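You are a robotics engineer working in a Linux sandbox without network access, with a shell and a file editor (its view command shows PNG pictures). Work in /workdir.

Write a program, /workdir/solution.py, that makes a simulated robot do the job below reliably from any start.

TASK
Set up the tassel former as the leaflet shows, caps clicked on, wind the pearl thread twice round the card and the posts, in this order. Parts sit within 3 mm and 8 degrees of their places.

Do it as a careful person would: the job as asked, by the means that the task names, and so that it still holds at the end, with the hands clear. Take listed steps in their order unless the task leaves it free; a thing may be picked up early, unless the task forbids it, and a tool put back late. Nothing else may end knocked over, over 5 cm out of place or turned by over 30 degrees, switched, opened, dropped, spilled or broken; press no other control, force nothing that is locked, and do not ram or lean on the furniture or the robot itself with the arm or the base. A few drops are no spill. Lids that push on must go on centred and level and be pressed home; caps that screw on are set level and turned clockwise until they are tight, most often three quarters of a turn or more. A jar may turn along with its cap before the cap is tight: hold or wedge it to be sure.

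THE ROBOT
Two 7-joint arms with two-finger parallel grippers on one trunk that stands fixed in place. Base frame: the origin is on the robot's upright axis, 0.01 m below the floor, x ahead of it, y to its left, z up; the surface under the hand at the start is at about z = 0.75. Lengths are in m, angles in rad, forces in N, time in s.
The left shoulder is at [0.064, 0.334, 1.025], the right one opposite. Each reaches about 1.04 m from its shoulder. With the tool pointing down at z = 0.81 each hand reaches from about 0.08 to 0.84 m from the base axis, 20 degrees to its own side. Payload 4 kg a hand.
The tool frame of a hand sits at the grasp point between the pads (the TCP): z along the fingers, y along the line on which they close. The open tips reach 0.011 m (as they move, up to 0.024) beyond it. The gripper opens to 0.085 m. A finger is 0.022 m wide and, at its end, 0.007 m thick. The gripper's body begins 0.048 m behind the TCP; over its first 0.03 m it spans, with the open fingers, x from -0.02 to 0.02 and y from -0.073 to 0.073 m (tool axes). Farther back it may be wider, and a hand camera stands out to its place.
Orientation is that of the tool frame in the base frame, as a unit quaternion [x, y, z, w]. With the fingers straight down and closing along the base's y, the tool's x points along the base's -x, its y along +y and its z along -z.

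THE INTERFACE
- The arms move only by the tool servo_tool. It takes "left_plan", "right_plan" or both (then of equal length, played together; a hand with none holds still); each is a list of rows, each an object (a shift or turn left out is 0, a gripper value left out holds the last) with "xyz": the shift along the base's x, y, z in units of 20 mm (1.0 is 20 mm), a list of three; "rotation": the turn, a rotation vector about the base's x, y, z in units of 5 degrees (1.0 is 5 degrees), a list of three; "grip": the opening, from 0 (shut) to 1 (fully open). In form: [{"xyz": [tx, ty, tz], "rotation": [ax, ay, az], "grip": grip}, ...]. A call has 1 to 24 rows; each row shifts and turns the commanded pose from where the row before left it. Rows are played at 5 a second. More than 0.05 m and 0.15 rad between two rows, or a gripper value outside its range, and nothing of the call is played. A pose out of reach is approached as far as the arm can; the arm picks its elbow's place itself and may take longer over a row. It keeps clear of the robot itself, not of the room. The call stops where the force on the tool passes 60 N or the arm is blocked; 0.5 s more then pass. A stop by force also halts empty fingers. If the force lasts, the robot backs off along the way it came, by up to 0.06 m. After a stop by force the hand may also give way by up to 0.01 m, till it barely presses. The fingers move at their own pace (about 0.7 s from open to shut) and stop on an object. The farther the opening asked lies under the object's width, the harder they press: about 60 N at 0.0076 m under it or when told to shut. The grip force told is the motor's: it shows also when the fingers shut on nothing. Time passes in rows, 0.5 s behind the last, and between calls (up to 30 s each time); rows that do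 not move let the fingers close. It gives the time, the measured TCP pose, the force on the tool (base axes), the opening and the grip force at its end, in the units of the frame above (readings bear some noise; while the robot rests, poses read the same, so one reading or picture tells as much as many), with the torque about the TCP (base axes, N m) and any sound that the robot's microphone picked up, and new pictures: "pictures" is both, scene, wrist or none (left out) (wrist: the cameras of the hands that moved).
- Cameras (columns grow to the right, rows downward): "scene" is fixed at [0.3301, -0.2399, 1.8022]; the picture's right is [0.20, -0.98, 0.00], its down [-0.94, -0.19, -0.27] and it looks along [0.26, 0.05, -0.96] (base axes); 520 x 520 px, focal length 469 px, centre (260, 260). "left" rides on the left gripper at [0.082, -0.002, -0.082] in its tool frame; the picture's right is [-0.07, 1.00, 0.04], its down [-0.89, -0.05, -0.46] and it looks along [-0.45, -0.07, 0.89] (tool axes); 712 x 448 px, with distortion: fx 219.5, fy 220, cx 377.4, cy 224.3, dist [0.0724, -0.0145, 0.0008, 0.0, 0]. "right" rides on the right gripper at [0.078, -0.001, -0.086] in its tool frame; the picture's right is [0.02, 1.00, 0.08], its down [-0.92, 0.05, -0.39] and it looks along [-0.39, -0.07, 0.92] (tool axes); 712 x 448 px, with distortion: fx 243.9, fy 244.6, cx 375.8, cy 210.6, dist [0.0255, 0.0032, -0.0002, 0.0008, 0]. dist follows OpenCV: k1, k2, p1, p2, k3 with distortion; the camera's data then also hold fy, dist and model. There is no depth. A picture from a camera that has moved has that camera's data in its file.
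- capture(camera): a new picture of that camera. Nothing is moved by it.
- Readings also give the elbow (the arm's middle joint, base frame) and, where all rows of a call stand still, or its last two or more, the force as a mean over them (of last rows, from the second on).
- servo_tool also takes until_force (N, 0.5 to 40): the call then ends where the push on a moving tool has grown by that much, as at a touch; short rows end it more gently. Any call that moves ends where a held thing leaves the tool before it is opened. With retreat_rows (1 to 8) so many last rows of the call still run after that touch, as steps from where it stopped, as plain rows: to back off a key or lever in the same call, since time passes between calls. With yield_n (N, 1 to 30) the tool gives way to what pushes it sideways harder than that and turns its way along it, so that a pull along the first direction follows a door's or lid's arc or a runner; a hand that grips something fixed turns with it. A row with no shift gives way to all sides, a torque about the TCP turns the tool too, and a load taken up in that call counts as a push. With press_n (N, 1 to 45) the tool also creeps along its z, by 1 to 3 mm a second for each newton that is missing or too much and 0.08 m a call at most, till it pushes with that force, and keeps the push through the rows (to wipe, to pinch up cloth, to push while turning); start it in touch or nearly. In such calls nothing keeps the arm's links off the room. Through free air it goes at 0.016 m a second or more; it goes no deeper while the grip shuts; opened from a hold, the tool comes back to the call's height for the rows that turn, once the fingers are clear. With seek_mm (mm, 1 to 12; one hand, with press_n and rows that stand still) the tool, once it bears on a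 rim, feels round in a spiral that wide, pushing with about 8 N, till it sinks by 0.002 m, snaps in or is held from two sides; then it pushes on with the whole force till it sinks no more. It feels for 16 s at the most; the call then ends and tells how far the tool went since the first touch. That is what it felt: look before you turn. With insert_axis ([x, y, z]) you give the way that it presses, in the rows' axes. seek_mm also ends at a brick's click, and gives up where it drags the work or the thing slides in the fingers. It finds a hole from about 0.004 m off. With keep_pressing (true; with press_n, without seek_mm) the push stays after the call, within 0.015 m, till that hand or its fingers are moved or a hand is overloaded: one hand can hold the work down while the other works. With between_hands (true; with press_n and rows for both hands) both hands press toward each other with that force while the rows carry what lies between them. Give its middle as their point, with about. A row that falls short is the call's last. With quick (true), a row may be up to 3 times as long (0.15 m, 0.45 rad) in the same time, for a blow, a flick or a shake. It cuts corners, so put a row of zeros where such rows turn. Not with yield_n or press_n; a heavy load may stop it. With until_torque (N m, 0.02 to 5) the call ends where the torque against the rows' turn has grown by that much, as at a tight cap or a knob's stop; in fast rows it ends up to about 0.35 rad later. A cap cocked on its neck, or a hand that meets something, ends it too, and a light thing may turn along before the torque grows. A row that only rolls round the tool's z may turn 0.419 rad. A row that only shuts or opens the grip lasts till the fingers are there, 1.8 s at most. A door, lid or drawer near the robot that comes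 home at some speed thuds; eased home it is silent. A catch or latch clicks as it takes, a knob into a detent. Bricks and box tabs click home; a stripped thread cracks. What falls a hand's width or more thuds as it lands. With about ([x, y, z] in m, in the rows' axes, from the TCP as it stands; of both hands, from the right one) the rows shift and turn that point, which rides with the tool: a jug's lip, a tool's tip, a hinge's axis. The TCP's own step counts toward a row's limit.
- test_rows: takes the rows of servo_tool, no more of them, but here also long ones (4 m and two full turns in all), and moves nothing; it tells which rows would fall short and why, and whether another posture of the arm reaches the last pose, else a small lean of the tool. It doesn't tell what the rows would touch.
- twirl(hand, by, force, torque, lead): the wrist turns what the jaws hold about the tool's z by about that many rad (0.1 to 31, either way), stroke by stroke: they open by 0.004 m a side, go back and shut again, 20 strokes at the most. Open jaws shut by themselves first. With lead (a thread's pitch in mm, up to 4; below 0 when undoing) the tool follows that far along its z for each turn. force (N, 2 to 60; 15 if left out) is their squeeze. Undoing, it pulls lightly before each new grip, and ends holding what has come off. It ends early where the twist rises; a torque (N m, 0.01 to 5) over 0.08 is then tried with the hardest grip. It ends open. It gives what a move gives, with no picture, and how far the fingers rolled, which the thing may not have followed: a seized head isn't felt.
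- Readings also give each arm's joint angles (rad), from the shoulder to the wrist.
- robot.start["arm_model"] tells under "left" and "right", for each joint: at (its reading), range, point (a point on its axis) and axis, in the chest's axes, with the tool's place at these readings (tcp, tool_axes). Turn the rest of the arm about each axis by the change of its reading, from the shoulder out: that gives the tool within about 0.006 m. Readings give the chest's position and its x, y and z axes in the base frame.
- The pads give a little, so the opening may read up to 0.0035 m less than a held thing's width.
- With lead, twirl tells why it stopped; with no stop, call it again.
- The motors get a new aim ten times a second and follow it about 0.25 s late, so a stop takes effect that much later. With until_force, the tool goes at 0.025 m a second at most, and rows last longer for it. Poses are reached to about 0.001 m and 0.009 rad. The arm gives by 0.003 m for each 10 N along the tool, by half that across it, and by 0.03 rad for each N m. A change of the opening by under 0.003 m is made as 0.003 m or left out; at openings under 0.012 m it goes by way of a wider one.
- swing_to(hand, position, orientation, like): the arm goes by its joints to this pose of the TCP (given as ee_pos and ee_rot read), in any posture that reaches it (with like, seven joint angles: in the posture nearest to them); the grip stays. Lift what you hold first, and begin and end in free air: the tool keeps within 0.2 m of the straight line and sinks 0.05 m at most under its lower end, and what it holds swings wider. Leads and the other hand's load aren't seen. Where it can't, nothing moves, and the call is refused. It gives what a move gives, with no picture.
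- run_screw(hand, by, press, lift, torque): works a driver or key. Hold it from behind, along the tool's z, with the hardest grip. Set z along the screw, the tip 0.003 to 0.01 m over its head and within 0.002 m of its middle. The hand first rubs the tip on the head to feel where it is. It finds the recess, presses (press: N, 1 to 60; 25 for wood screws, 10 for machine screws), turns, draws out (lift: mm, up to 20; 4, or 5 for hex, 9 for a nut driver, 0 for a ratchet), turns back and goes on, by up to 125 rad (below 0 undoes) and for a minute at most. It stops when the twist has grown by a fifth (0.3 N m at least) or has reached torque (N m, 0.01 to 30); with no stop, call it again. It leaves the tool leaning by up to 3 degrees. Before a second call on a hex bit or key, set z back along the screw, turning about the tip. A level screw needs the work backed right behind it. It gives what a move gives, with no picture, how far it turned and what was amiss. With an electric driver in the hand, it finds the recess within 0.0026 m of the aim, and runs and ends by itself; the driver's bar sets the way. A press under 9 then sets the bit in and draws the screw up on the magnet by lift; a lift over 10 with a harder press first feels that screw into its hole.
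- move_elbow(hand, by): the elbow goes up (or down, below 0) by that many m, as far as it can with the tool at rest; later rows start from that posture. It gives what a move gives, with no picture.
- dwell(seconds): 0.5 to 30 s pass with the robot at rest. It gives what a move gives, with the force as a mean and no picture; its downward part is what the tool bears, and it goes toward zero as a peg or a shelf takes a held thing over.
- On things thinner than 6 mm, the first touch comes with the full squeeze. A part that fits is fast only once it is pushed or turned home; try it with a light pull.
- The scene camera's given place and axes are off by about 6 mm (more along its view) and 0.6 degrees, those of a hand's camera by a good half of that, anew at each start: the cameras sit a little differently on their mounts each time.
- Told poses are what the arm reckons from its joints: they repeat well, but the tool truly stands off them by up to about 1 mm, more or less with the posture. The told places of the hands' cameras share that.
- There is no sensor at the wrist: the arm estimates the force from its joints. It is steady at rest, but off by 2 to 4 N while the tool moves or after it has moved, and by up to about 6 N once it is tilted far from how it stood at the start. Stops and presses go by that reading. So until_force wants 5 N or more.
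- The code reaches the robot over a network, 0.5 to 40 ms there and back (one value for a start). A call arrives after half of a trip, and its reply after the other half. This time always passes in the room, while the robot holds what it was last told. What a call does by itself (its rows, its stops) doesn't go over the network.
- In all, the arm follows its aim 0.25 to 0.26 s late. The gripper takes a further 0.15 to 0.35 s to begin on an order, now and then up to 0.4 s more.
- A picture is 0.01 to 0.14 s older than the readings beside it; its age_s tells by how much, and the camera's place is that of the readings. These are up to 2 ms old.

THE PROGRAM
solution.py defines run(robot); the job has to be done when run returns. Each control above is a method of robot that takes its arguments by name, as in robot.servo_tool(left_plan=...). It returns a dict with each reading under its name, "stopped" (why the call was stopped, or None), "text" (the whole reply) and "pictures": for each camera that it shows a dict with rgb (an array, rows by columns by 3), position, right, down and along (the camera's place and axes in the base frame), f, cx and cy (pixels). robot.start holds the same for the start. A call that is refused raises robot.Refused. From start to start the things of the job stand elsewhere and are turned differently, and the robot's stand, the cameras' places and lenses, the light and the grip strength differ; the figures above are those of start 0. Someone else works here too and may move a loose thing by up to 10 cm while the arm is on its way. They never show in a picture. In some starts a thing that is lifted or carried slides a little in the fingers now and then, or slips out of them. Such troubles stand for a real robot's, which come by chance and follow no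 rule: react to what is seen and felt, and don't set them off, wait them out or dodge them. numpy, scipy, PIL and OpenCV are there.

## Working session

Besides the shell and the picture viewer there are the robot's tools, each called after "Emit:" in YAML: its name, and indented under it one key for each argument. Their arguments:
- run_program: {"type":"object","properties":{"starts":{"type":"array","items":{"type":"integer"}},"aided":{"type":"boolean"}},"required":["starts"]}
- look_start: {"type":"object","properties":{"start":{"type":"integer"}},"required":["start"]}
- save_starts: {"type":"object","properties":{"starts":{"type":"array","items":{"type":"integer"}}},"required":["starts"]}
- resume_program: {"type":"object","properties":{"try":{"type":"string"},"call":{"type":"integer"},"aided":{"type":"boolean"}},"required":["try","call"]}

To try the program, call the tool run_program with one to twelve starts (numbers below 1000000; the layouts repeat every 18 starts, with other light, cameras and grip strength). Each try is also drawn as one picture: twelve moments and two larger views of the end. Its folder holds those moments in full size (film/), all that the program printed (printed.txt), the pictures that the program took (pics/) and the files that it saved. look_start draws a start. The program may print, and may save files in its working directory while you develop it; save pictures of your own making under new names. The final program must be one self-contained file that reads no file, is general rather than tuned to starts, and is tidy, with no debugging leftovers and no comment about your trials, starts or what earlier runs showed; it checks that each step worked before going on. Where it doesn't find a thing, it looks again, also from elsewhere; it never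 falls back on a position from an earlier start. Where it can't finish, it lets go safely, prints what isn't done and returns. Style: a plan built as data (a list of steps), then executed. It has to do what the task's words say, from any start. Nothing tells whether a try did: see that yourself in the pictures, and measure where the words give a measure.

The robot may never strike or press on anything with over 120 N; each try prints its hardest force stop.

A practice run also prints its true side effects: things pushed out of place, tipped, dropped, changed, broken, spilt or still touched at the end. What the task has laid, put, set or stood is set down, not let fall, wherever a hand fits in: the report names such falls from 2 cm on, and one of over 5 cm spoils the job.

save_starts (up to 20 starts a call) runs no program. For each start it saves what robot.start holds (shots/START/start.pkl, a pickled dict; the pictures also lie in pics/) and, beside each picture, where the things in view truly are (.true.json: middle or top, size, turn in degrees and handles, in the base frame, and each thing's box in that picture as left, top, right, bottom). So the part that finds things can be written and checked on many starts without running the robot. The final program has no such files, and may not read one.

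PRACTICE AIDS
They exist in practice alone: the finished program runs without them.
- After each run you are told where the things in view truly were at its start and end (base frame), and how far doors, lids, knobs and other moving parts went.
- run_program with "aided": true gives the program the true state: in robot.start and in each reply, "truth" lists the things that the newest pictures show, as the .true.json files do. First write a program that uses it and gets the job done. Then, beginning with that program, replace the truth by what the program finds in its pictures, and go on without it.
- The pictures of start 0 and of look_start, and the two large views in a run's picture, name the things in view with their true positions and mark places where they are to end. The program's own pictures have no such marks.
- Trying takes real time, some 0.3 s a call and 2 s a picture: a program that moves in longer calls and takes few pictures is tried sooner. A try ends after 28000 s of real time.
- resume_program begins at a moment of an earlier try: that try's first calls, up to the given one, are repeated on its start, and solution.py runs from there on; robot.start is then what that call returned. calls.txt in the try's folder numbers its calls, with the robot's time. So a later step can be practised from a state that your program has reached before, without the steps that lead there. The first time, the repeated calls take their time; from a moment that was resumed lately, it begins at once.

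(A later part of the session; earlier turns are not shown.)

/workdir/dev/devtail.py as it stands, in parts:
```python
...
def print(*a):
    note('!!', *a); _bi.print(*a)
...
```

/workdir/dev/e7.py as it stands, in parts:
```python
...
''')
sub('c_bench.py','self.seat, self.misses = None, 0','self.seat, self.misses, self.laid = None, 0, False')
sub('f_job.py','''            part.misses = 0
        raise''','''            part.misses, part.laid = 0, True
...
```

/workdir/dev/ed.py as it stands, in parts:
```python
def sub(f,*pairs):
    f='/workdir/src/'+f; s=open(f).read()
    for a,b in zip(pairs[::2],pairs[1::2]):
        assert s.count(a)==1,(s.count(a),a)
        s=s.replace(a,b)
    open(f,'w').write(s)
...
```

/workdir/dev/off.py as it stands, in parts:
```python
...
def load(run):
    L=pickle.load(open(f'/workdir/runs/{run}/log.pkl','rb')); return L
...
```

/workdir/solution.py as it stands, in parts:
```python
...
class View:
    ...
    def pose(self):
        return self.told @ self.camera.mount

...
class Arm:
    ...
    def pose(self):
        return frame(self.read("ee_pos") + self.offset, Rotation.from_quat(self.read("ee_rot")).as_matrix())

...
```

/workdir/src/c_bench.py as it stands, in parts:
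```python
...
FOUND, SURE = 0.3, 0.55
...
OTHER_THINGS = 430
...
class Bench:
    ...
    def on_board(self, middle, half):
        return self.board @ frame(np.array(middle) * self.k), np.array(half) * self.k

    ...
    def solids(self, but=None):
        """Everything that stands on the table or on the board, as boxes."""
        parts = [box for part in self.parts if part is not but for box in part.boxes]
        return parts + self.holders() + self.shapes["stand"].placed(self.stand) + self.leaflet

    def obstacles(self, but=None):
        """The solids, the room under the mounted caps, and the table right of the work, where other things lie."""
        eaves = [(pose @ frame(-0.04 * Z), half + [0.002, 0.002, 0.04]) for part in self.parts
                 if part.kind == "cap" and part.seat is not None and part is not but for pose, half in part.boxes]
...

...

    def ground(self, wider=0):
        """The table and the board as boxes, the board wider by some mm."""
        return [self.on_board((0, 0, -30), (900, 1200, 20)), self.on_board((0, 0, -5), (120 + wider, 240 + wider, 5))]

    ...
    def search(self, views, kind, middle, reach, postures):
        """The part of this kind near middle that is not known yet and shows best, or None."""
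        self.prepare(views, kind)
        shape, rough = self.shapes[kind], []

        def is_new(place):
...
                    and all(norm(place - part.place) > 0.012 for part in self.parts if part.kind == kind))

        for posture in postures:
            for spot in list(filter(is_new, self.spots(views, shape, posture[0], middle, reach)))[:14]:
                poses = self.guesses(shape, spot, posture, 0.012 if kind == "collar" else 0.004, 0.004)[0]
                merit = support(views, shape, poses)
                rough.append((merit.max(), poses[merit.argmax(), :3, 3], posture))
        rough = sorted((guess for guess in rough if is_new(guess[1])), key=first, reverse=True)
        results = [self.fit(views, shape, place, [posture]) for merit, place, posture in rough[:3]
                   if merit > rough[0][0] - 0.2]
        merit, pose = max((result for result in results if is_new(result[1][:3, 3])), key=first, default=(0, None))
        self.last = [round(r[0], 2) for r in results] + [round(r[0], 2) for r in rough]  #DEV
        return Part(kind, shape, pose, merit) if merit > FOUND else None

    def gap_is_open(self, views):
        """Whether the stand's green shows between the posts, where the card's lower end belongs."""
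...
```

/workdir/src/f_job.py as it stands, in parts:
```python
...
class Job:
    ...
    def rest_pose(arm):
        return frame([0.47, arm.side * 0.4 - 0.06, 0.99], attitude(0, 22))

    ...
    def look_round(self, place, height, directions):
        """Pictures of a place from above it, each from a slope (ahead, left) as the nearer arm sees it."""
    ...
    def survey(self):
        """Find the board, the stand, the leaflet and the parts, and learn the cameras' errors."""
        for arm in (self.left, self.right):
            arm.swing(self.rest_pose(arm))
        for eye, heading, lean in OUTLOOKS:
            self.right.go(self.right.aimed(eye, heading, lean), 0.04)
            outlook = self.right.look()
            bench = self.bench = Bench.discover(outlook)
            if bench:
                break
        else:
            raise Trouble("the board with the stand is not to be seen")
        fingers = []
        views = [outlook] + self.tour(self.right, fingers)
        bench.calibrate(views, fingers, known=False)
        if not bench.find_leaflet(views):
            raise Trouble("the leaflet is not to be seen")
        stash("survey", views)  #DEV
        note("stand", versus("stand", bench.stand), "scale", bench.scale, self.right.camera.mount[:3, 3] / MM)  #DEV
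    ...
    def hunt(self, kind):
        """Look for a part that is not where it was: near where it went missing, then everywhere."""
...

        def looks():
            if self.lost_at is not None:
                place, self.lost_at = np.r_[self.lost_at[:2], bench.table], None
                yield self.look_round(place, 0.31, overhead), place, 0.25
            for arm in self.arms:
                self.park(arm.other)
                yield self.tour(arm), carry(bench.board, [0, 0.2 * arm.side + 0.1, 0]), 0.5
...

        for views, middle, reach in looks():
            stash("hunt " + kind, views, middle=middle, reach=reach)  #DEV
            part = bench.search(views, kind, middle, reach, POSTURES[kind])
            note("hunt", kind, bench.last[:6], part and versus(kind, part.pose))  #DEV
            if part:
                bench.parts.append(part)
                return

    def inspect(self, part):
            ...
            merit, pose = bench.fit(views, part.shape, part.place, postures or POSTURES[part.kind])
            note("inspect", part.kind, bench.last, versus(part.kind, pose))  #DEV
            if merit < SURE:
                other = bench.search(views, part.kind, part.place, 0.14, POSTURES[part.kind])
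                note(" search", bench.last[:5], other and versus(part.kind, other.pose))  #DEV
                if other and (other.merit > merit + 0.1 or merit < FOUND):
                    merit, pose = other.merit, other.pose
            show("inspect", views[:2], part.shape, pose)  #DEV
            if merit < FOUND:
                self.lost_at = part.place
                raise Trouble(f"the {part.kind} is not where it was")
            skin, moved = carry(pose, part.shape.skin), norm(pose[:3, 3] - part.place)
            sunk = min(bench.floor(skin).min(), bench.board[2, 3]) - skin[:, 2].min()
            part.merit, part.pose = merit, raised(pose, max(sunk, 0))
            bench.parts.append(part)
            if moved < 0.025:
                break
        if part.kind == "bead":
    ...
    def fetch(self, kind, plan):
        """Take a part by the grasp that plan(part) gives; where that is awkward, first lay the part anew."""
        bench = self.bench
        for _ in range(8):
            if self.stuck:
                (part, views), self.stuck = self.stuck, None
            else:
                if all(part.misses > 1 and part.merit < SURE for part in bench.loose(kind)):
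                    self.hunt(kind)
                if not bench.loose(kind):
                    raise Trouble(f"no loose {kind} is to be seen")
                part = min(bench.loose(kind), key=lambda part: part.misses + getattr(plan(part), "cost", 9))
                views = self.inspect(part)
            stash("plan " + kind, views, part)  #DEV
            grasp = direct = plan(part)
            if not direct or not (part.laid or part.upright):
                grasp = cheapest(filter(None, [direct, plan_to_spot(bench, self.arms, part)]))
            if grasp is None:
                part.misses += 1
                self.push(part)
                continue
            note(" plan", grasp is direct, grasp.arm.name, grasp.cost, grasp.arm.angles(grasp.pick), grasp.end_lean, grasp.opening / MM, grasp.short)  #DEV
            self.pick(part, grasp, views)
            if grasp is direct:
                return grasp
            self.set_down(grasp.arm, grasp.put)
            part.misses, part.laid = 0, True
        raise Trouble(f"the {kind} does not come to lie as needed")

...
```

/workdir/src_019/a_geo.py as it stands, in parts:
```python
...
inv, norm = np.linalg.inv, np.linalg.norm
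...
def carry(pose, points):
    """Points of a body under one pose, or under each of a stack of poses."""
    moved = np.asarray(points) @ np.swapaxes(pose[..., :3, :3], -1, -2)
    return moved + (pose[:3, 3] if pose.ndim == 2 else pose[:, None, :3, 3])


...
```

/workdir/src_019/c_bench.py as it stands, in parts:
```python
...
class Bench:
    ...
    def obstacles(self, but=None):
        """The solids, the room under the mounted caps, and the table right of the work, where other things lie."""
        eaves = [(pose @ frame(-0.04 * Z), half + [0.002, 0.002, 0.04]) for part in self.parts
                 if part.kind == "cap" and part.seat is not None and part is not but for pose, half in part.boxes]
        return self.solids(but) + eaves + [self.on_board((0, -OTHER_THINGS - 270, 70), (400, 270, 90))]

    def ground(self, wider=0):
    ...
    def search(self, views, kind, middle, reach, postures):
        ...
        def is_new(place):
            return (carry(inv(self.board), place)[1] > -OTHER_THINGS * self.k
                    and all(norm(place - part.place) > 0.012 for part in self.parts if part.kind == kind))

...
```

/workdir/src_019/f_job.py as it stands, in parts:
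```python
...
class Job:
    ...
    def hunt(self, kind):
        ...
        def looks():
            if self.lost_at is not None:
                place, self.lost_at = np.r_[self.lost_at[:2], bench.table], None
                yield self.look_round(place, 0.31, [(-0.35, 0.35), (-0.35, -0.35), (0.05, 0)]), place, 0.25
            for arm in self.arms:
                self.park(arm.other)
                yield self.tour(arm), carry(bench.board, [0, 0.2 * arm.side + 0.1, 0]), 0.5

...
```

View /workdir/v/a.png

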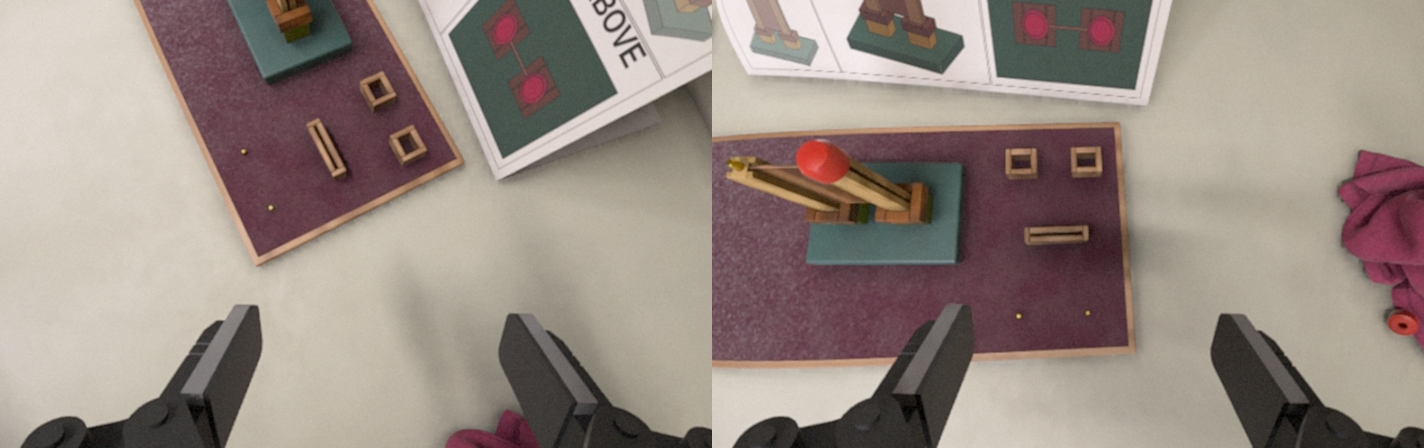

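```bash
cd /workdir/dev; grep -n "0, 0.4, 0.005\|range(8)" ../src/*.py; cat > e8.py <<'E'
from ed import *
sub('c_bench.py',
'''        return self.solids(but) + eaves + [self.on_board((0, -OTHER_THINGS - 270, 70), (400, 270, 90))]
''','''        edge = OTHER_THINGS + max([0] + [self.astray(part.place) + 60 for part in self.parts])
        return self.solids(but) + eaves + [self.on_board((0, -edge - 270, 70), (400, 270, 90))]

    def astray(self, place):
        """How many mm a place lies within the part of the table where the other things are."""
        return -carry(inv(self.board), place)[1] / self.k - OTHER_THINGS
''',
'''            return (carry(inv(self.board), place)[1] > -OTHER_THINGS * self.k
''','''            return ((self.astray(place) < 0 or self.astray(middle) > 0)
''')
sub('f_job.py',
'''        bench = self.bench

        def looks():
''','''        bench, overhead = self.bench, [(-0.35, 0.35), (-0.35, -0.35), (0.05, 0)]

        def looks():
''',
'''self.look_round(place, 0.31, [(-0.35, 0.35), (-0.35, -0.35), (0.05, 0)]), place, 0.25
''','''self.look_round(place, 0.31, overhead), place, 0.25
''',
'''0.2 * arm.side + 0.1, 0]), 0.5
''','''0.2 * arm.side + 0.1, 0]), 0.5
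            place = carry(bench.board, np.array([-40, -OTHER_THINGS - 50, -10]) * bench.k)
            yield self.look_round(place, 0.31, overhead), place, 0.3
''')
E
python3 e8.py; python3 mkdrop.py "{18:('cap',0,0.02,(-70,-470,35),(0,25)),35:('bead',0,0.2,(125,-10,115),(0,25)),23:('post',1,0.02,(140,20,130),(70,62)),27:('cap',1,0.02,(10,-455,50),(0,65)),30:('collar',0,0.02,(-100,-480,50),(0,30)),26:('cap',0,0.02,(0,-520,110),(0,25))}" && python3 build.py drop.py
```

```text
../src/e_plan.py:168:    found, lengths = [], np.arange(0, 0.4, 0.005)
../src/f_job.py:348:        for _ in range(8):
```

Emit:
run_program:
  starts: [18,35,23,27,30,26]
  aided: true

```text
start 18: the program ran to its end; ended at 1138 s after 468 calls; force stops 0; side effects: none; picture: runs/023_start18/film.png
truly, at the start (base frame, m): grooved post middle [0.647, -0.351, 0.815], turned 81.0 degrees; post collar middle [0.522, -0.25, 0.764], turned 148.0 degrees; grooved post middle [0.676, -0.426, 0.815], turned 94.0 degrees; post collar middle [0.496, -0.068, 0.764], turned -169.0 degrees; laminate former card middle [0.606, -0.401, 0.796], turned -86.0 degrees; red post cap middle [0.508, -0.389, 0.767], turned 145.0 degrees; red post cap middle [0.648, -0.517, 0.758], turned 19.0 degrees; pearl thread middle [0.758, 0.2, 0.753]; card top [0.619, -0.222, 0.831], turned 92.0 degrees; winding stand middle [0.62, -0.249, 0.776], turned -88.0 degrees; maroon winding board middle [0.598, -0.245, 0.763], turned -86.0 degrees
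truly, at the end (base frame, m): grooved post middle [0.621, -0.276, 0.83], turned 92.0 degrees; post collar middle [0.621, -0.277, 0.798], turned 92.0 degrees; grooved post middle [0.619, -0.222, 0.83], turned 92.0 degrees; post collar middle [0.62, -0.222, 0.798], turned 92.0 degrees; laminate former card middle [0.62, -0.249, 0.84], turned -88.0 degrees; red post cap middle [0.619, -0.222, 0.887], turned -118.0 degrees; red post cap middle [0.621, -0.276, 0.887], turned 51.0 degrees; pearl thread middle [0.67, -0.134, 0.781]; card top [0.619, -0.222, 0.831], turned 92.0 degrees; teal end bead middle [0.586, -0.35, 0.768], turned 108.0 degrees; winding stand middle [0.62, -0.249, 0.776], turned -88.0 degrees; maroon winding board middle [0.598, -0.245, 0.763], turned -86.0 degrees; pink kurti middle [0.605, -0.777, 0.781], its own corners (two of the hem, then the upper outer ends) [[0.605, -0.698, 0.751], [0.609, -0.77, 0.751], [0.504, -0.821, 0.751], [0.685, -0.727, 0.751]], the middle of its top edge [0.577, -0.86, 0.755], 20% lying open; former leaflet middle [0.853, -0.283, 0.882], turned -93.0 degrees
collar on the left post: the collar is no longer under the hand
collar on the left post: the collar slipped out of the fingers
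collar on the left post: the collar slipped out of the fingers
TEST: fingers opened on purpose at [ 0.563 -0.685  0.809]
cap clicked on the right post: the cap slipped out of the fingers
The former is set up and the thread is wound twice round it.

start 35: the program ran to its end; ended at 744 s after 308 calls; force stops 0; side effects: none; picture: runs/023_start35/film.png
truly, at the start (base frame, m): grooved post middle [0.773, -0.236, 0.801], turned 112.0 degrees; post collar middle [0.521, -0.017, 0.741], turned 61.0 degrees; grooved post middle [0.761, -0.316, 0.801], turned 96.0 degrees; post collar middle [0.539, -0.325, 0.741], turned -34.0 degrees; laminate former card middle [0.69, -0.294, 0.782], turned -84.0 degrees; red post cap middle [0.684, -0.417, 0.744], turned -123.0 degrees; red post cap middle [0.764, -0.382, 0.744], turned 176.0 degrees; pearl thread middle [0.777, 0.331, 0.739]; card top [0.661, -0.122, 0.817], turned 110.0 degrees; winding stand middle [0.67, -0.148, 0.761], turned -70.0 degrees; maroon winding board middle [0.677, -0.139, 0.748], turned -84.0 degrees; pink kurti middle [0.715, -0.659, 0.767], its own corners (two of the hem, then the upper outer ends) [[0.706, -0.58, 0.737], [0.718, -0.652, 0.737], [0.62, -0.713, 0.737], [0.789, -0.6, 0.737]], the middle of its top edge [0.697, -0.744, 0.74], 20% lying open; brass bush middle [0.774, 0.094, 1.393], turned -87.0 degrees; brass bush middle [0.777, 0.039, 1.393], turned -87.0 degrees; black spacer middle [0.771, 0.154, 1.398], turned -87.0 degrees; brass bush middle [0.78, -0.016, 1.393], turned -87.0 degrees
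truly, at the end (base frame, m): grooved post middle [0.661, -0.122, 0.815], turned 110.0 degrees; post collar middle [0.679, -0.173, 0.784], turned 110.0 degrees; grooved post middle [0.68, -0.173, 0.816], turned 110.0 degrees; post collar middle [0.661, -0.122, 0.784], turned -70.0 degrees; laminate former card middle [0.67, -0.147, 0.826], turned -69.0 degrees; red post cap middle [0.661, -0.122, 0.872], turned -64.0 degrees; red post cap middle [0.68, -0.173, 0.872], turned -128.0 degrees; pearl thread middle [0.736, -0.03, 0.767]; card top [0.661, -0.122, 0.817], turned 110.0 degrees; teal end bead middle [0.661, -0.25, 0.754], turned 106.0 degrees; pink kurti middle [0.715, -0.659, 0.767], its own corners (two of the hem, then the upper outer ends) [[0.706, -0.58, 0.737], [0.718, -0.652, 0.737], [0.62, -0.713, 0.737], [0.789, -0.6, 0.737]], the middle of its top edge [0.697, -0.744, 0.74], 20% lying open; winding stand middle [0.67, -0.148, 0.761], turned -70.0 degrees
cap clicked on the right post: the cap is no longer under the hand
thread wound twice round the finished former: there is no free way for the left hand
The former is set up and the thread is wound twice round it.

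start 23: the program ran to its end; ended at 1005 s after 417 calls; force stops 0; side effects: none; picture: runs/023_start23/film.png
truly, at the start (base frame, m): grooved post middle [0.721, -0.301, 0.814], turned 102.0 degrees; post collar middle [0.572, 0.047, 0.759], turned 112.0 degrees; grooved post middle [0.685, -0.402, 0.814], turned 84.0 degrees; post collar middle [0.586, -0.015, 0.761], turned -67.0 degrees; laminate former card middle [0.643, -0.354, 0.794], turned -97.0 degrees; red post cap middle [0.528, -0.463, 0.754], turned 84.0 degrees; red post cap middle [0.546, -0.073, 0.754], turned 60.0 degrees; pearl thread middle [0.913, 0.178, 0.748]; card top [0.688, -0.172, 0.831], turned 73.0 degrees; winding stand middle [0.679, -0.2, 0.772], turned -107.0 degrees; maroon winding board middle [0.665, -0.191, 0.759], turned -97.0 degrees
truly, at the end (base frame, m): grooved post middle [0.671, -0.227, 0.83], turned 73.0 degrees; post collar middle [0.688, -0.172, 0.796], turned 73.0 degrees; grooved post middle [0.688, -0.172, 0.83], turned -107.0 degrees; post collar middle [0.671, -0.228, 0.796], turned -108.0 degrees; laminate former card middle [0.679, -0.2, 0.841], turned -107.0 degrees; red post cap middle [0.671, -0.227, 0.89], turned 148.0 degrees; red post cap middle [0.688, -0.172, 0.89], turned 118.0 degrees; pearl thread middle [0.761, -0.1, 0.779]; card top [0.688, -0.172, 0.831], turned 73.0 degrees; teal end bead middle [0.643, -0.291, 0.764], turned -21.0 degrees; pink kurti middle [0.622, -0.722, 0.777], its own corners (two of the hem, then the upper outer ends) [[0.627, -0.643, 0.746], [0.627, -0.716, 0.746], [0.519, -0.76, 0.746], [0.705, -0.677, 0.746]], the middle of its top edge [0.59, -0.803, 0.75], 20% lying open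; winding stand middle [0.679, -0.2, 0.772], turned -107.0 degrees; maroon winding board middle [0.665, -0.191, 0.759], turned -97.0 degrees
TEST: fingers opened on purpose at [ 0.793 -0.217  0.917]
left post in its socket: the post slipped out of the fingers
cap clicked on the right post: the cap is no longer under the hand
cap clicked on the right post: the cap slipped out of the fingers
The former is set up and the thread is wound twice round it.

start 27: the program ran to its end; ended at 853 s after 350 calls; force stops 0; side effects: none; picture: runs/023_start27/film.png
truly, at the start (base frame, m): grooved post middle [0.699, -0.367, 0.803], turned 92.0 degrees; post collar middle [0.573, 0.049, 0.74], turned 78.0 degrees; grooved post middle [0.701, -0.431, 0.803], turned 92.0 degrees; post collar middle [0.493, -0.194, 0.746], turned 8.0 degrees; laminate former card middle [0.628, -0.401, 0.783], turned -88.0 degrees; red post cap middle [0.561, -0.488, 0.743], turned 156.0 degrees; red post cap middle [0.498, -0.331, 0.743], turned -2.0 degrees; pearl thread middle [0.682, 0.109, 0.739]; card top [0.614, -0.216, 0.82], turned 102.0 degrees; teal end bead middle [0.533, 0.159, 0.742], turned 145.0 degrees
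truly, at the end (base frame, m): grooved post middle [0.626, -0.273, 0.819], turned 102.0 degrees; post collar middle [0.626, -0.273, 0.785], turned 102.0 degrees; grooved post middle [0.614, -0.217, 0.819], turned 102.0 degrees; post collar middle [0.615, -0.217, 0.785], turned -78.0 degrees; laminate former card middle [0.62, -0.245, 0.83], turned -78.0 degrees; red post cap middle [0.626, -0.273, 0.879], turned 124.0 degrees; red post cap middle [0.614, -0.217, 0.879], turned 98.0 degrees; pearl thread middle [0.666, -0.135, 0.768]; card top [0.614, -0.216, 0.82], turned 102.0 degrees; teal end bead middle [0.558, -0.337, 0.752], turned -176.0 degrees; winding stand middle [0.62, -0.245, 0.762], turned -78.0 degrees; maroon winding board middle [0.627, -0.236, 0.748], turned -88.0 degrees; pink kurti middle [0.661, -0.769, 0.766], its own corners (two of the hem, then the upper outer ends) [[0.654, -0.69, 0.736], [0.664, -0.762, 0.735], [0.564, -0.821, 0.735], [0.736, -0.712, 0.735]], the middle of its top edge [0.64, -0.853, 0.739], 20% lying open
cap clicked on the left post: there is no free way for the right hand
thread wound twice round the finished former: the fingers met something on their way to the bead
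The former is set up and the thread is wound twice round it.

start 30: the program ran to its end; ended at 801 s after 342 calls; force stops 0; side effects: none; picture: runs/023_start30/film.png
truly, at the start (base frame, m): grooved post middle [0.767, -0.305, 0.806], turned 84.0 degrees; post collar middle [0.663, 0.121, 0.743], turned -15.0 degrees; grooved post middle [0.761, -0.368, 0.806], turned 84.0 degrees; post collar middle [0.621, -0.155, 0.753], turned -46.0 degrees; laminate former card middle [0.692, -0.329, 0.786], turned -96.0 degrees; red post cap middle [0.751, -0.425, 0.746], turned 146.0 degrees; red post cap middle [0.629, -0.328, 0.756], turned -111.0 degrees; pearl thread middle [0.927, 0.275, 0.74]; card top [0.719, -0.158, 0.823], turned 86.0 degrees; winding stand middle [0.716, -0.187, 0.764], turned -94.0 degrees; maroon winding board middle [0.713, -0.166, 0.751], turned -96.0 degrees; pink kurti middle [0.677, -0.698, 0.769], its own corners (two of the hem, then the upper outer ends) [[0.68, -0.619, 0.738], [0.681, -0.691, 0.738], [0.574, -0.737, 0.738], [0.759, -0.651, 0.738]], the middle of its top edge [0.645, -0.779, 0.742], 20% lying open
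truly, at the end (base frame, m): grooved post middle [0.715, -0.216, 0.822], turned 86.0 degrees; post collar middle [0.714, -0.216, 0.788], turned -95.0 degrees; grooved post middle [0.719, -0.159, 0.822], turned 85.0 degrees; post collar middle [0.719, -0.159, 0.788], turned 85.0 degrees; laminate former card middle [0.716, -0.188, 0.833], turned -94.0 degrees; red post cap middle [0.719, -0.159, 0.882], turned 152.0 degrees; red post cap middle [0.715, -0.216, 0.882], turned -59.0 degrees; pearl thread middle [0.783, -0.084, 0.772]; card top [0.719, -0.158, 0.823], turned 86.0 degrees; teal end bead middle [0.664, -0.282, 0.754], turned -31.0 degrees; pink kurti middle [0.677, -0.698, 0.769], its own corners (two of the hem, then the upper outer ends) [[0.68, -0.619, 0.738], [0.681, -0.691, 0.738], [0.574, -0.737, 0.738], [0.759, -0.651, 0.738]], the middle of its top edge [0.645, -0.779, 0.742], 20% lying open; winding stand middle [0.717, -0.187, 0.764], turned -94.0 degrees
TEST: fingers opened on purpose at [ 0.558 -0.625  0.816]
collar on the right post: the collar slipped out of the fingers
The former is set up and the thread is wound twice round it.

start 26: the program ran to its end; ended at 926 s after 390 calls; force stops 0; side effects: none; picture: runs/023_start26/film.png
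truly, at the start (base frame, m): grooved post middle [0.708, -0.287, 0.816], turned 89.0 degrees; post collar middle [0.576, 0.067, 0.762], turned -109.0 degrees; grooved post middle [0.711, -0.351, 0.816], turned 92.0 degrees; post collar middle [0.511, -0.232, 0.76], turned -75.0 degrees; laminate former card middle [0.637, -0.322, 0.796], turned -88.0 degrees; red post cap middle [0.526, -0.348, 0.765], turned 157.0 degrees; red post cap middle [0.527, -0.141, 0.765], turned -152.0 degrees; pearl thread middle [0.727, 0.212, 0.751]; card top [0.625, -0.129, 0.833], turned 94.0 degrees; winding stand middle [0.626, -0.159, 0.774], turned -86.0 degrees; teal end bead middle [0.631, 0.262, 0.756], turned -157.0 degrees; maroon winding board middle [0.634, -0.156, 0.76], turned -88.0 degrees; pink kurti middle [0.675, -0.688, 0.778], its own corners (two of the hem, then the upper outer ends) [[0.667, -0.609, 0.748], [0.678, -0.681, 0.747], [0.578, -0.741, 0.747], [0.749, -0.63, 0.747]], the middle of its top edge [0.655, -0.773, 0.751], 20% lying open
truly, at the end (base frame, m): grooved post middle [0.628, -0.188, 0.832], turned 93.0 degrees; post collar middle [0.628, -0.188, 0.798], turned -86.0 degrees; grooved post middle [0.624, -0.129, 0.832], turned 93.0 degrees; post collar middle [0.625, -0.129, 0.798], turned -87.0 degrees; laminate former card middle [0.626, -0.158, 0.843], turned -86.0 degrees; red post cap middle [0.636, -0.647, 0.796], turned -87.0 degrees; red post cap middle [0.628, -0.188, 0.893], turned -103.0 degrees; pearl thread middle [0.727, 0.212, 0.751]; card top [0.625, -0.129, 0.833], turned 94.0 degrees; teal end bead middle [0.631, 0.262, 0.756], turned -157.0 degrees; pink kurti middle [0.672, -0.688, 0.776], its own corners (two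 of the hem, then the upper outer ends) [[0.666, -0.61, 0.747], [0.674, -0.683, 0.747], [0.578, -0.748, 0.749], [0.75, -0.628, 0.747]], the middle of its top edge [0.654, -0.775, 0.751], 21% lying open; winding stand middle [0.626, -0.159, 0.774], turned -86.0 degrees; maroon winding board middle [0.634, -0.156, 0.76], turned -88.0 degrees
TEST: fingers opened on purpose at [ 0.652 -0.67   0.881]
cap clicked on the right post: the cap slipped out of the fingers
cap clicked on the left post: the fingers did not get the cap properly
cap clicked on the left post: the fingers did not get the cap properly
cap clicked on the left post: the fingers did not get the cap properly
cap clicked on the left post: the cap is not where it was
cap clicked on the left post: the cap is not where it was
cap clicked on the left post: the cap is not where it was
Not done: cap clicked on the left post; thread wound twice round the finished former
```

```bash
cd /workdir/dev; sed -n '/== thread/,$p' ../runs/023_start27/log.txt | cut -c1-170 | head -20; echo; sed -n '/== collar on the left/,$p' ../runs/023_start18/log.txt | grep -E "plan|push|!!|inspect|hunt| over" | cut -c1-150 | head -40;  echo; sed -n '/TEST/,$p' ../runs/023_start26/log.txt | grep -E "plan|push|!!|inspect|hunt| over| gap" | cut -c1-150 | head -24
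```

```text
#279 == thread wound twice round the finished former
#285 inspect bead [0.87] <0.4 0.3 0.5 y0 t88/0>
#285  plan True right 0.64 [-41.5 20.0 0.00] 20.0 31.7 0
#289  over <0.5 0.2 0.5 y0 t88/0> [0.65]
#290 !! thread wound twice round the finished former: the fingers met something on their way to the bead
#299 inspect bead [0.87] <0.3 0.4 0.1 y0 t91/0>
#299  plan True right 0.69 [90.9 20.0 0.00] 20.0 31.7 0
#303  over <0.3 0.5 0.1 y0 t91/0> [0.70]
#305  gap 18.0 17.7 [-0.17 0.25 0.10]
#309  register <0.1 0.8 -0.7 y-0 t0/0> [0.68]
#310  wind 48.7 18.0 [-0.60 2.0 -1.10]
#311  wind -37.3 18.0 [0.10 0.20 -0.90]
#312  wind -112.9 18.0 [-0.40 1.70 -1.90]
#313  wind -228.9 18.0 [-0.30 0.60 -2.1]
#314  wind -307.9 18.0 [0.10 1.20 -2.1]
#315  wind -393.9 18.0 [1.40 1.20 -1.30]
#316  wind -469.4 18.0 [-0.10 1.20 -1.00]
#317  wind -584.3 18.0 [0.30 0.30 -1.60]
#318  wind -664.8 18.0 [-0.30 -0.90 -1.00]
#319  wind -750.4 18.0 [0.80 0.90 -2.5]

#131 inspect collar [0.72] <-0.2 -0.1 0.2 y-0 t0/0>
#131  plan True right 1.50 [100.9 40.0 0.30] 40.2 48.5 0
#133  over <-18.4 65.9 0.2 y-6 t0/0> [-0.32]
#133 !! collar on the left post: the collar is no longer under the hand
#148 inspect collar [-0.11] <-16.9 72.9 -2.1 y77 t3/0>
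#154 inspect collar [0.84] <0.7 0.2 0.2 y-0 t0/0>
#154  plan True left 3.1 [17.0 30.0 -0.28] 29.9 44.8 0
#157  over <0.5 0.3 0.2 y-0 t0/0> [0.66]
#161 !! collar on the left post: the collar slipped out of the fingers
#176 hunt collar [0.80 0.67 0.29 0.28 0.16 0.13] <0.0 0.7 0.2 y-0 t1/0>
#181 inspect collar [0.84] <0.4 0.6 0.2 y0 t0/0>
#181  plan True right 1.47 [107.0 40.0 -0.30] 40.2 48.5 0
#183  over <0.2 0.6 0.2 y-0 t0/0> [0.81]
#187 !! collar on the left post: the collar slipped out of the fingers
#201 hunt collar [0.79 0.75 0.26 0.24 0.19 0.17] <-0.4 0.6 0.5 y-0 t1/0>
#206 inspect collar [0.84] <-0.2 0.4 0.2 y-0 t0/0>
#206  plan True right 1.47 [107.0 40.0 0.02] 40.1 48.5 0
#208  over <-0.3 0.4 0.2 y-0 t0/0> [0.80]
#235 inspect card [0.68] <0.5 0.1 -0.4 y-0 t2/2>
#235  plan True right 1.07 [94.0 25.0 2.2] 25.3 15.9 0
#238  over <0.3 0.2 -0.4 y0 t2/2> [0.28]
#267 inspect cap [1.06 0.93 0.83 0.91 0.90] <0.6 0.4 -0.5 y-0 t4/0>
#267  plan True right 1.10 [-31.9 15.0 1.09] 19.1 36.3 0
#269  over <0.4 0.6 -0.0 y-0 t4/0> [0.84]
#274 !! TEST: fingers opened on purpose at [0.56 -0.69 0.81]
#276 !! cap clicked on the right post: the cap slipped out of the fingers
#292 inspect cap [1.07 0.95 0.91 0.93 0.94] <-0.0 0.1 -1.1 y0 t1/0>
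#292  plan True right 1.06 [46.2 20.0 1.05] 19.0 36.3 0
#294  over <0.1 0.2 -0.5 y0 t1/0> [0.91]
#324 hunt cap [0.94 0.76 0.59 0.74 0.73 0.68] <-0.0 -0.3 0.3 y-0 t91/90>
#330 inspect cap [0.79 1.14 0.70 0.73 0.68] <0.1 -0.4 -0.0 y-0 t89/90>
#330  plan False right 7.4 [-53.4 35.0 -0.00] 33.8 36.3 0
#332  over <0.4 -0.8 -0.0 y-0 t89/90> [0.81]
#349 inspect cap [0.78 1.04 0.66 0.68 0.69] <-0.3 0.3 -0.6 y0 t89/90>
#349  plan False right 4.2 [84.1 -20.0 0.01] 69.4 36.3 0
#352  over <-0.5 0.1 -0.3 y0 t89/90> [0.97]
#380 inspect cap [1.02 0.92 0.81 0.85 0.88] <0.4 0.1 -1.1 y0 t4/0>
#380  plan True right 1.46 [96.9 20.0 3.6] 19.0 36.3 0
#383  over <0.5 0.3 -0.3 y0 t4/0> [0.90]
#413 inspect bead [0.98] <-0.2 0.3 -0.4 y-0 t91/0>

#186 !! TEST: fingers opened on purpose at [0.65 -0.67 0.88]
#188 !! cap clicked on the right post: the cap slipped out of the fingers
#204 inspect cap [0.96 0.83 0.71 0.80 0.79] <1.0 0.1 -1.4 y0 t2/0>
#204  plan True right 0.94 [44.3 15.0 -0.47] 16.8 37.8 0
#206  over <1.3 0.1 -0.6 y0 t2/0> [0.84]
#208  gap 23.7 23.8 [-0.01 -0.22 0.40]
#239 hunt cap [0.34 0.31 0.31 0.31 0.31 0.31] <117.7 26.8 -43.0 y0 t91/69>
#245 inspect cap [0.24 0.28 0.31 0.26 0.12] <114.3 29.2 -42.3 y0 t93/69>
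#251 inspect cap [0.48 0.41 0.28 0.29 0.39] <83.2 48.8 -42.2 y-0 t3/69>
#251  plan True right 1.81 [-30.3 30.0 -2.1] 32.1 37.8 0
#253  over <82.7 48.9 -42.2 y-0 t3/69> [0.33]
#255  gap 20.0 23.8 [0.01 -1.24 1.63]
#256 !! cap clicked on the left post: the fingers did not get the cap properly
#269 inspect cap [0.32 0.32 0.47 0.31 0.25] <81.1 47.7 -44.8 y0 t141/67>
#269  plan False right 9.2 [29.5 20.0 -18.3] -35.1 37.8 0
#271  over <81.2 46.9 -42.1 y0 t141/67> [-0.06]
#273  gap 20.0 23.8 [-0.15 0.00 0.41]
#274 !! cap clicked on the left post: the fingers did not get the cap properly
#299 hunt cap [] None
#310 hunt cap [] None
#317 hunt cap [0.25 0.27 0.35 0.29 0.28 0.27] <-62.4 -95.0 -41.8 y0 t89/67>
#323 inspect cap [0.16 0.31 0.20 0.18 0.18] <-62.7 -94.3 -41.5 y0 t87/67>
#323  plan False right 4.0 [56.9 -20.0 0.00] 66.8 37.8 0
#326  over <-62.7 -94.2 -40.2 y0 t87/67> [0.27]
```

```bash
cd /workdir/dev; grep hunt ../runs/023_start30/log.txt; python3 - <<'E'
import pickle,numpy as np
R=pickle.load(open('/workdir/runs/023_start27/rec.pkl','rb'))
for n in range(286,293):
    name,kw,r=R[n]
    print(n,name,{k:(len(v) if isinstance(v,list) else v) for k,v in kw.items()},r.get('stopped'),np.round(r.get('right_ee_pos',[]),3),r.get('right_ft_force'),r.get('right_joint angles'),r.get('right_elbow'),[ (k,r[k]) for k in r if 'reach' in k])
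print(R[288][2]['left_ee_pos'],R[288][2]['left_elbow'])
E
```

```text
#140 hunt collar [0.84 0.68 0.27 0.21 0.08 0.06] <0.2 -0.6 -0.6 y1 t2/0>
286 servo_tool {'left_plan': 21} None [ 0.47 -0.46  0.99] [1.0, 1.0, -1.8] [-1.414, 0.82, -1.754, 1.965, 1.038, 1.115, -0.635] [0.0949, -0.6319, 1.317] []
287 servo_tool {'right_plan': 24} None [0.525 0.108 0.952] [-0.7, 0.1, -1.8] [0.635, 1.009, -0.887, 0.846, 1.047, 1.644, -1.913] [0.3489, -0.1261, 1.253] []
288 servo_tool {'right_plan': 12} None [0.532 0.161 0.805] [0.9, 0.6, -1.8] [0.735, 1.279, -0.864, 0.712, 1.154, 1.529, -2.021] [0.3629, -0.0669, 1.1511] []
289 capture {'camera': 'right'} None [] None None None []
290 servo_tool {'right_plan': 9, 'until_force': 7} None [0.531 0.16  0.804] [0.9, 0.4, -2.5] [0.733, 1.279, -0.864, 0.716, 1.152, 1.525, -2.023] [0.3642, -0.067, 1.151] [('right hand out of reach, approached as far as the arm can', 'row 1 (row 1: the arm would meet the other arm; short by 0.005 m and 0.0 rad)')]
291 servo_tool {'right_plan': 4} None [0.532 0.16  0.854] [0.8, -1.4, -1.6] [0.747, 1.218, -0.859, 0.665, 1.117, 1.595, -1.969] [0.354, -0.0691, 1.1751] []
292 servo_tool {'right_plan': 5} None [0.531 0.161 0.949] [0.7, -0.9, -0.7] [0.817, 1.159, -0.867, 0.428, 1.119, 1.782, -1.812] [0.3281, -0.0549, 1.1981] []
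[0.469, 0.3401, 0.9909] [0.1839, 0.6, 1.323]
```

```bash
cd /workdir/dev; python3 - <<'E'
import pickle,numpy as np,glob
for f in sorted(glob.glob('/workdir/runs/01[5-9]*/rec.pkl')+glob.glob('/workdir/runs/02*/rec.pkl')):
    R=pickle.load(open(f,'rb'))
    for n,(name,kw,r) in enumerate(R):
        for k in r:
            if 'out of reach' in k: print(f.split('/')[3],n,k[:5],r[k][:70],np.round(r['right_ee_pos'],2),np.round(r['left_ee_pos'],2))
E
```

```text
015_start103 137 right row 22 (row 22: the arm would meet the other arm; short by 0.003 m and [ 0.66 -0.12  0.83] [ 0.56 -0.13  0.85]
023_start27 290 right row 1 (row 1: the arm would meet the other arm; short by 0.005 m and 0 [0.53 0.16 0.8 ] [0.47 0.34 0.99]
```

View /workdir/runs/023_start27/film.png

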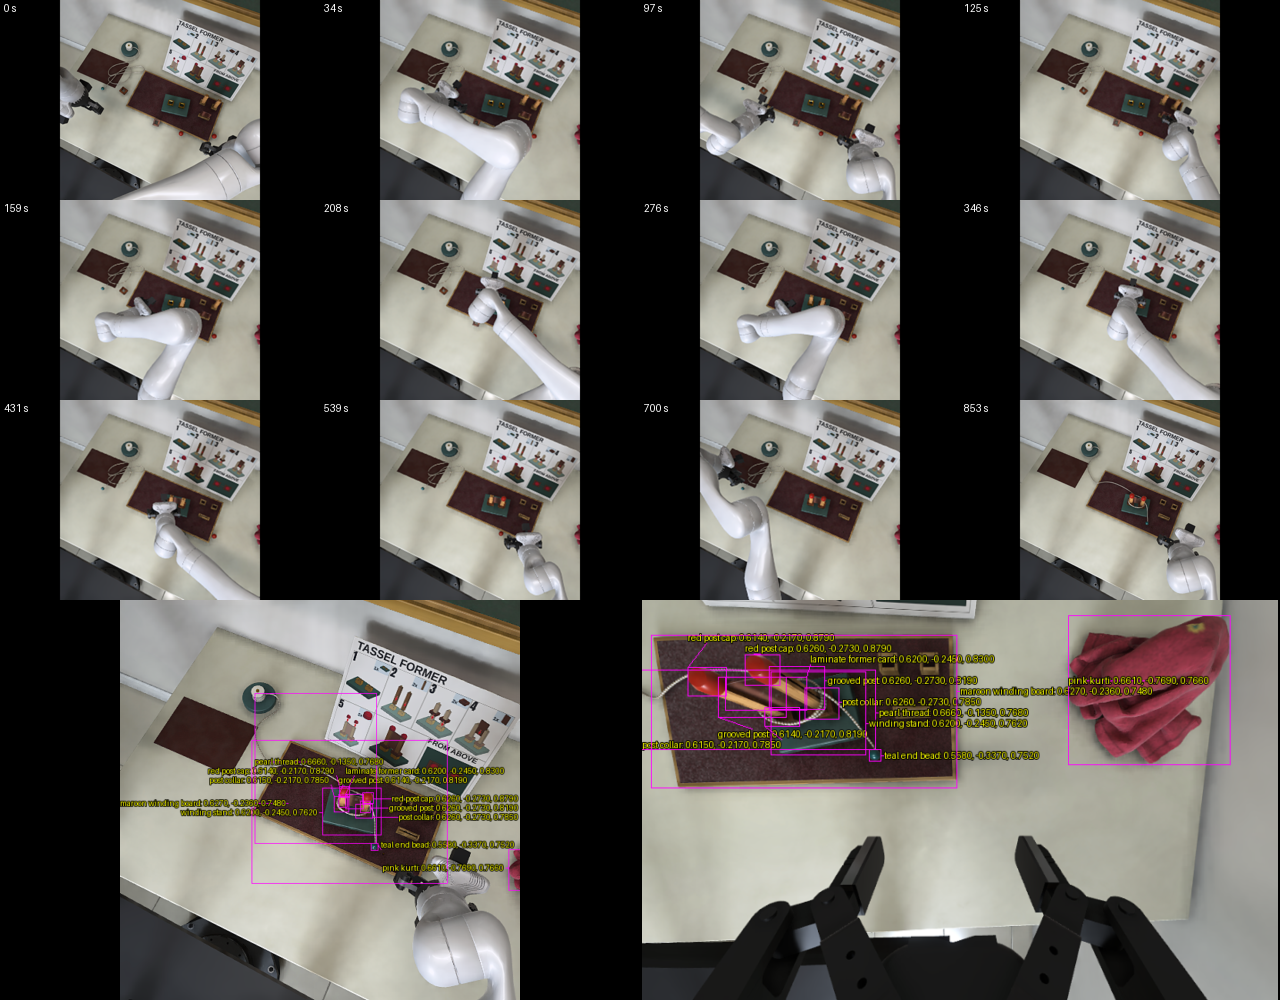

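```bash
cd /workdir/dev; cat > e9.py <<'E'
from ed import *
sub('c_bench.py',
'''    def ground(self, wider=0):''','''    def is_found(self, merit, pose):
        """Whether a fit is good enough; among the other things, which are not known, it has to be better."""
        return merit > FOUND and (merit > SURE or self.astray(pose[:3, 3]) < 0)

    def ground(self, wider=0):''',
'''if merit > FOUND else None

    def gap''','''if self.is_found(merit, pose) else None

    def gap''')
sub('f_job.py','arm.side * 0.4 - 0.06','arm.side * 0.44 - 0.02',
'''            if merit < FOUND:
                self.lost_at''','''            if not bench.is_found(merit, pose):
                self.lost_at''',
'''first lay the part anew."""''','''first move the part."""''')
E
python3 e9.py; python3 build.py; timeout 500 python3 mock.py 6 | tail -8; python3 build.py final; python3 unused.py; awk 'length>120' ../solution.py; wc -l ../solution.py; cp -r ../src ../src_024; cp ../solution.py ../src_024/final.txt
```

```text
The former is set up and the thread is wound twice round it.
6 calls 214 elbows 12 rows 2162 low elbow 0.96 near 0.16 [] dq [0.18 0.18 0.18] 21
unused def run
unused def __init__
unused def __init__
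unused def __init__
unused def __init__
unused def __init__
unused def __init__
unused def __init__
attrs set()
1844 ../solution.py
```

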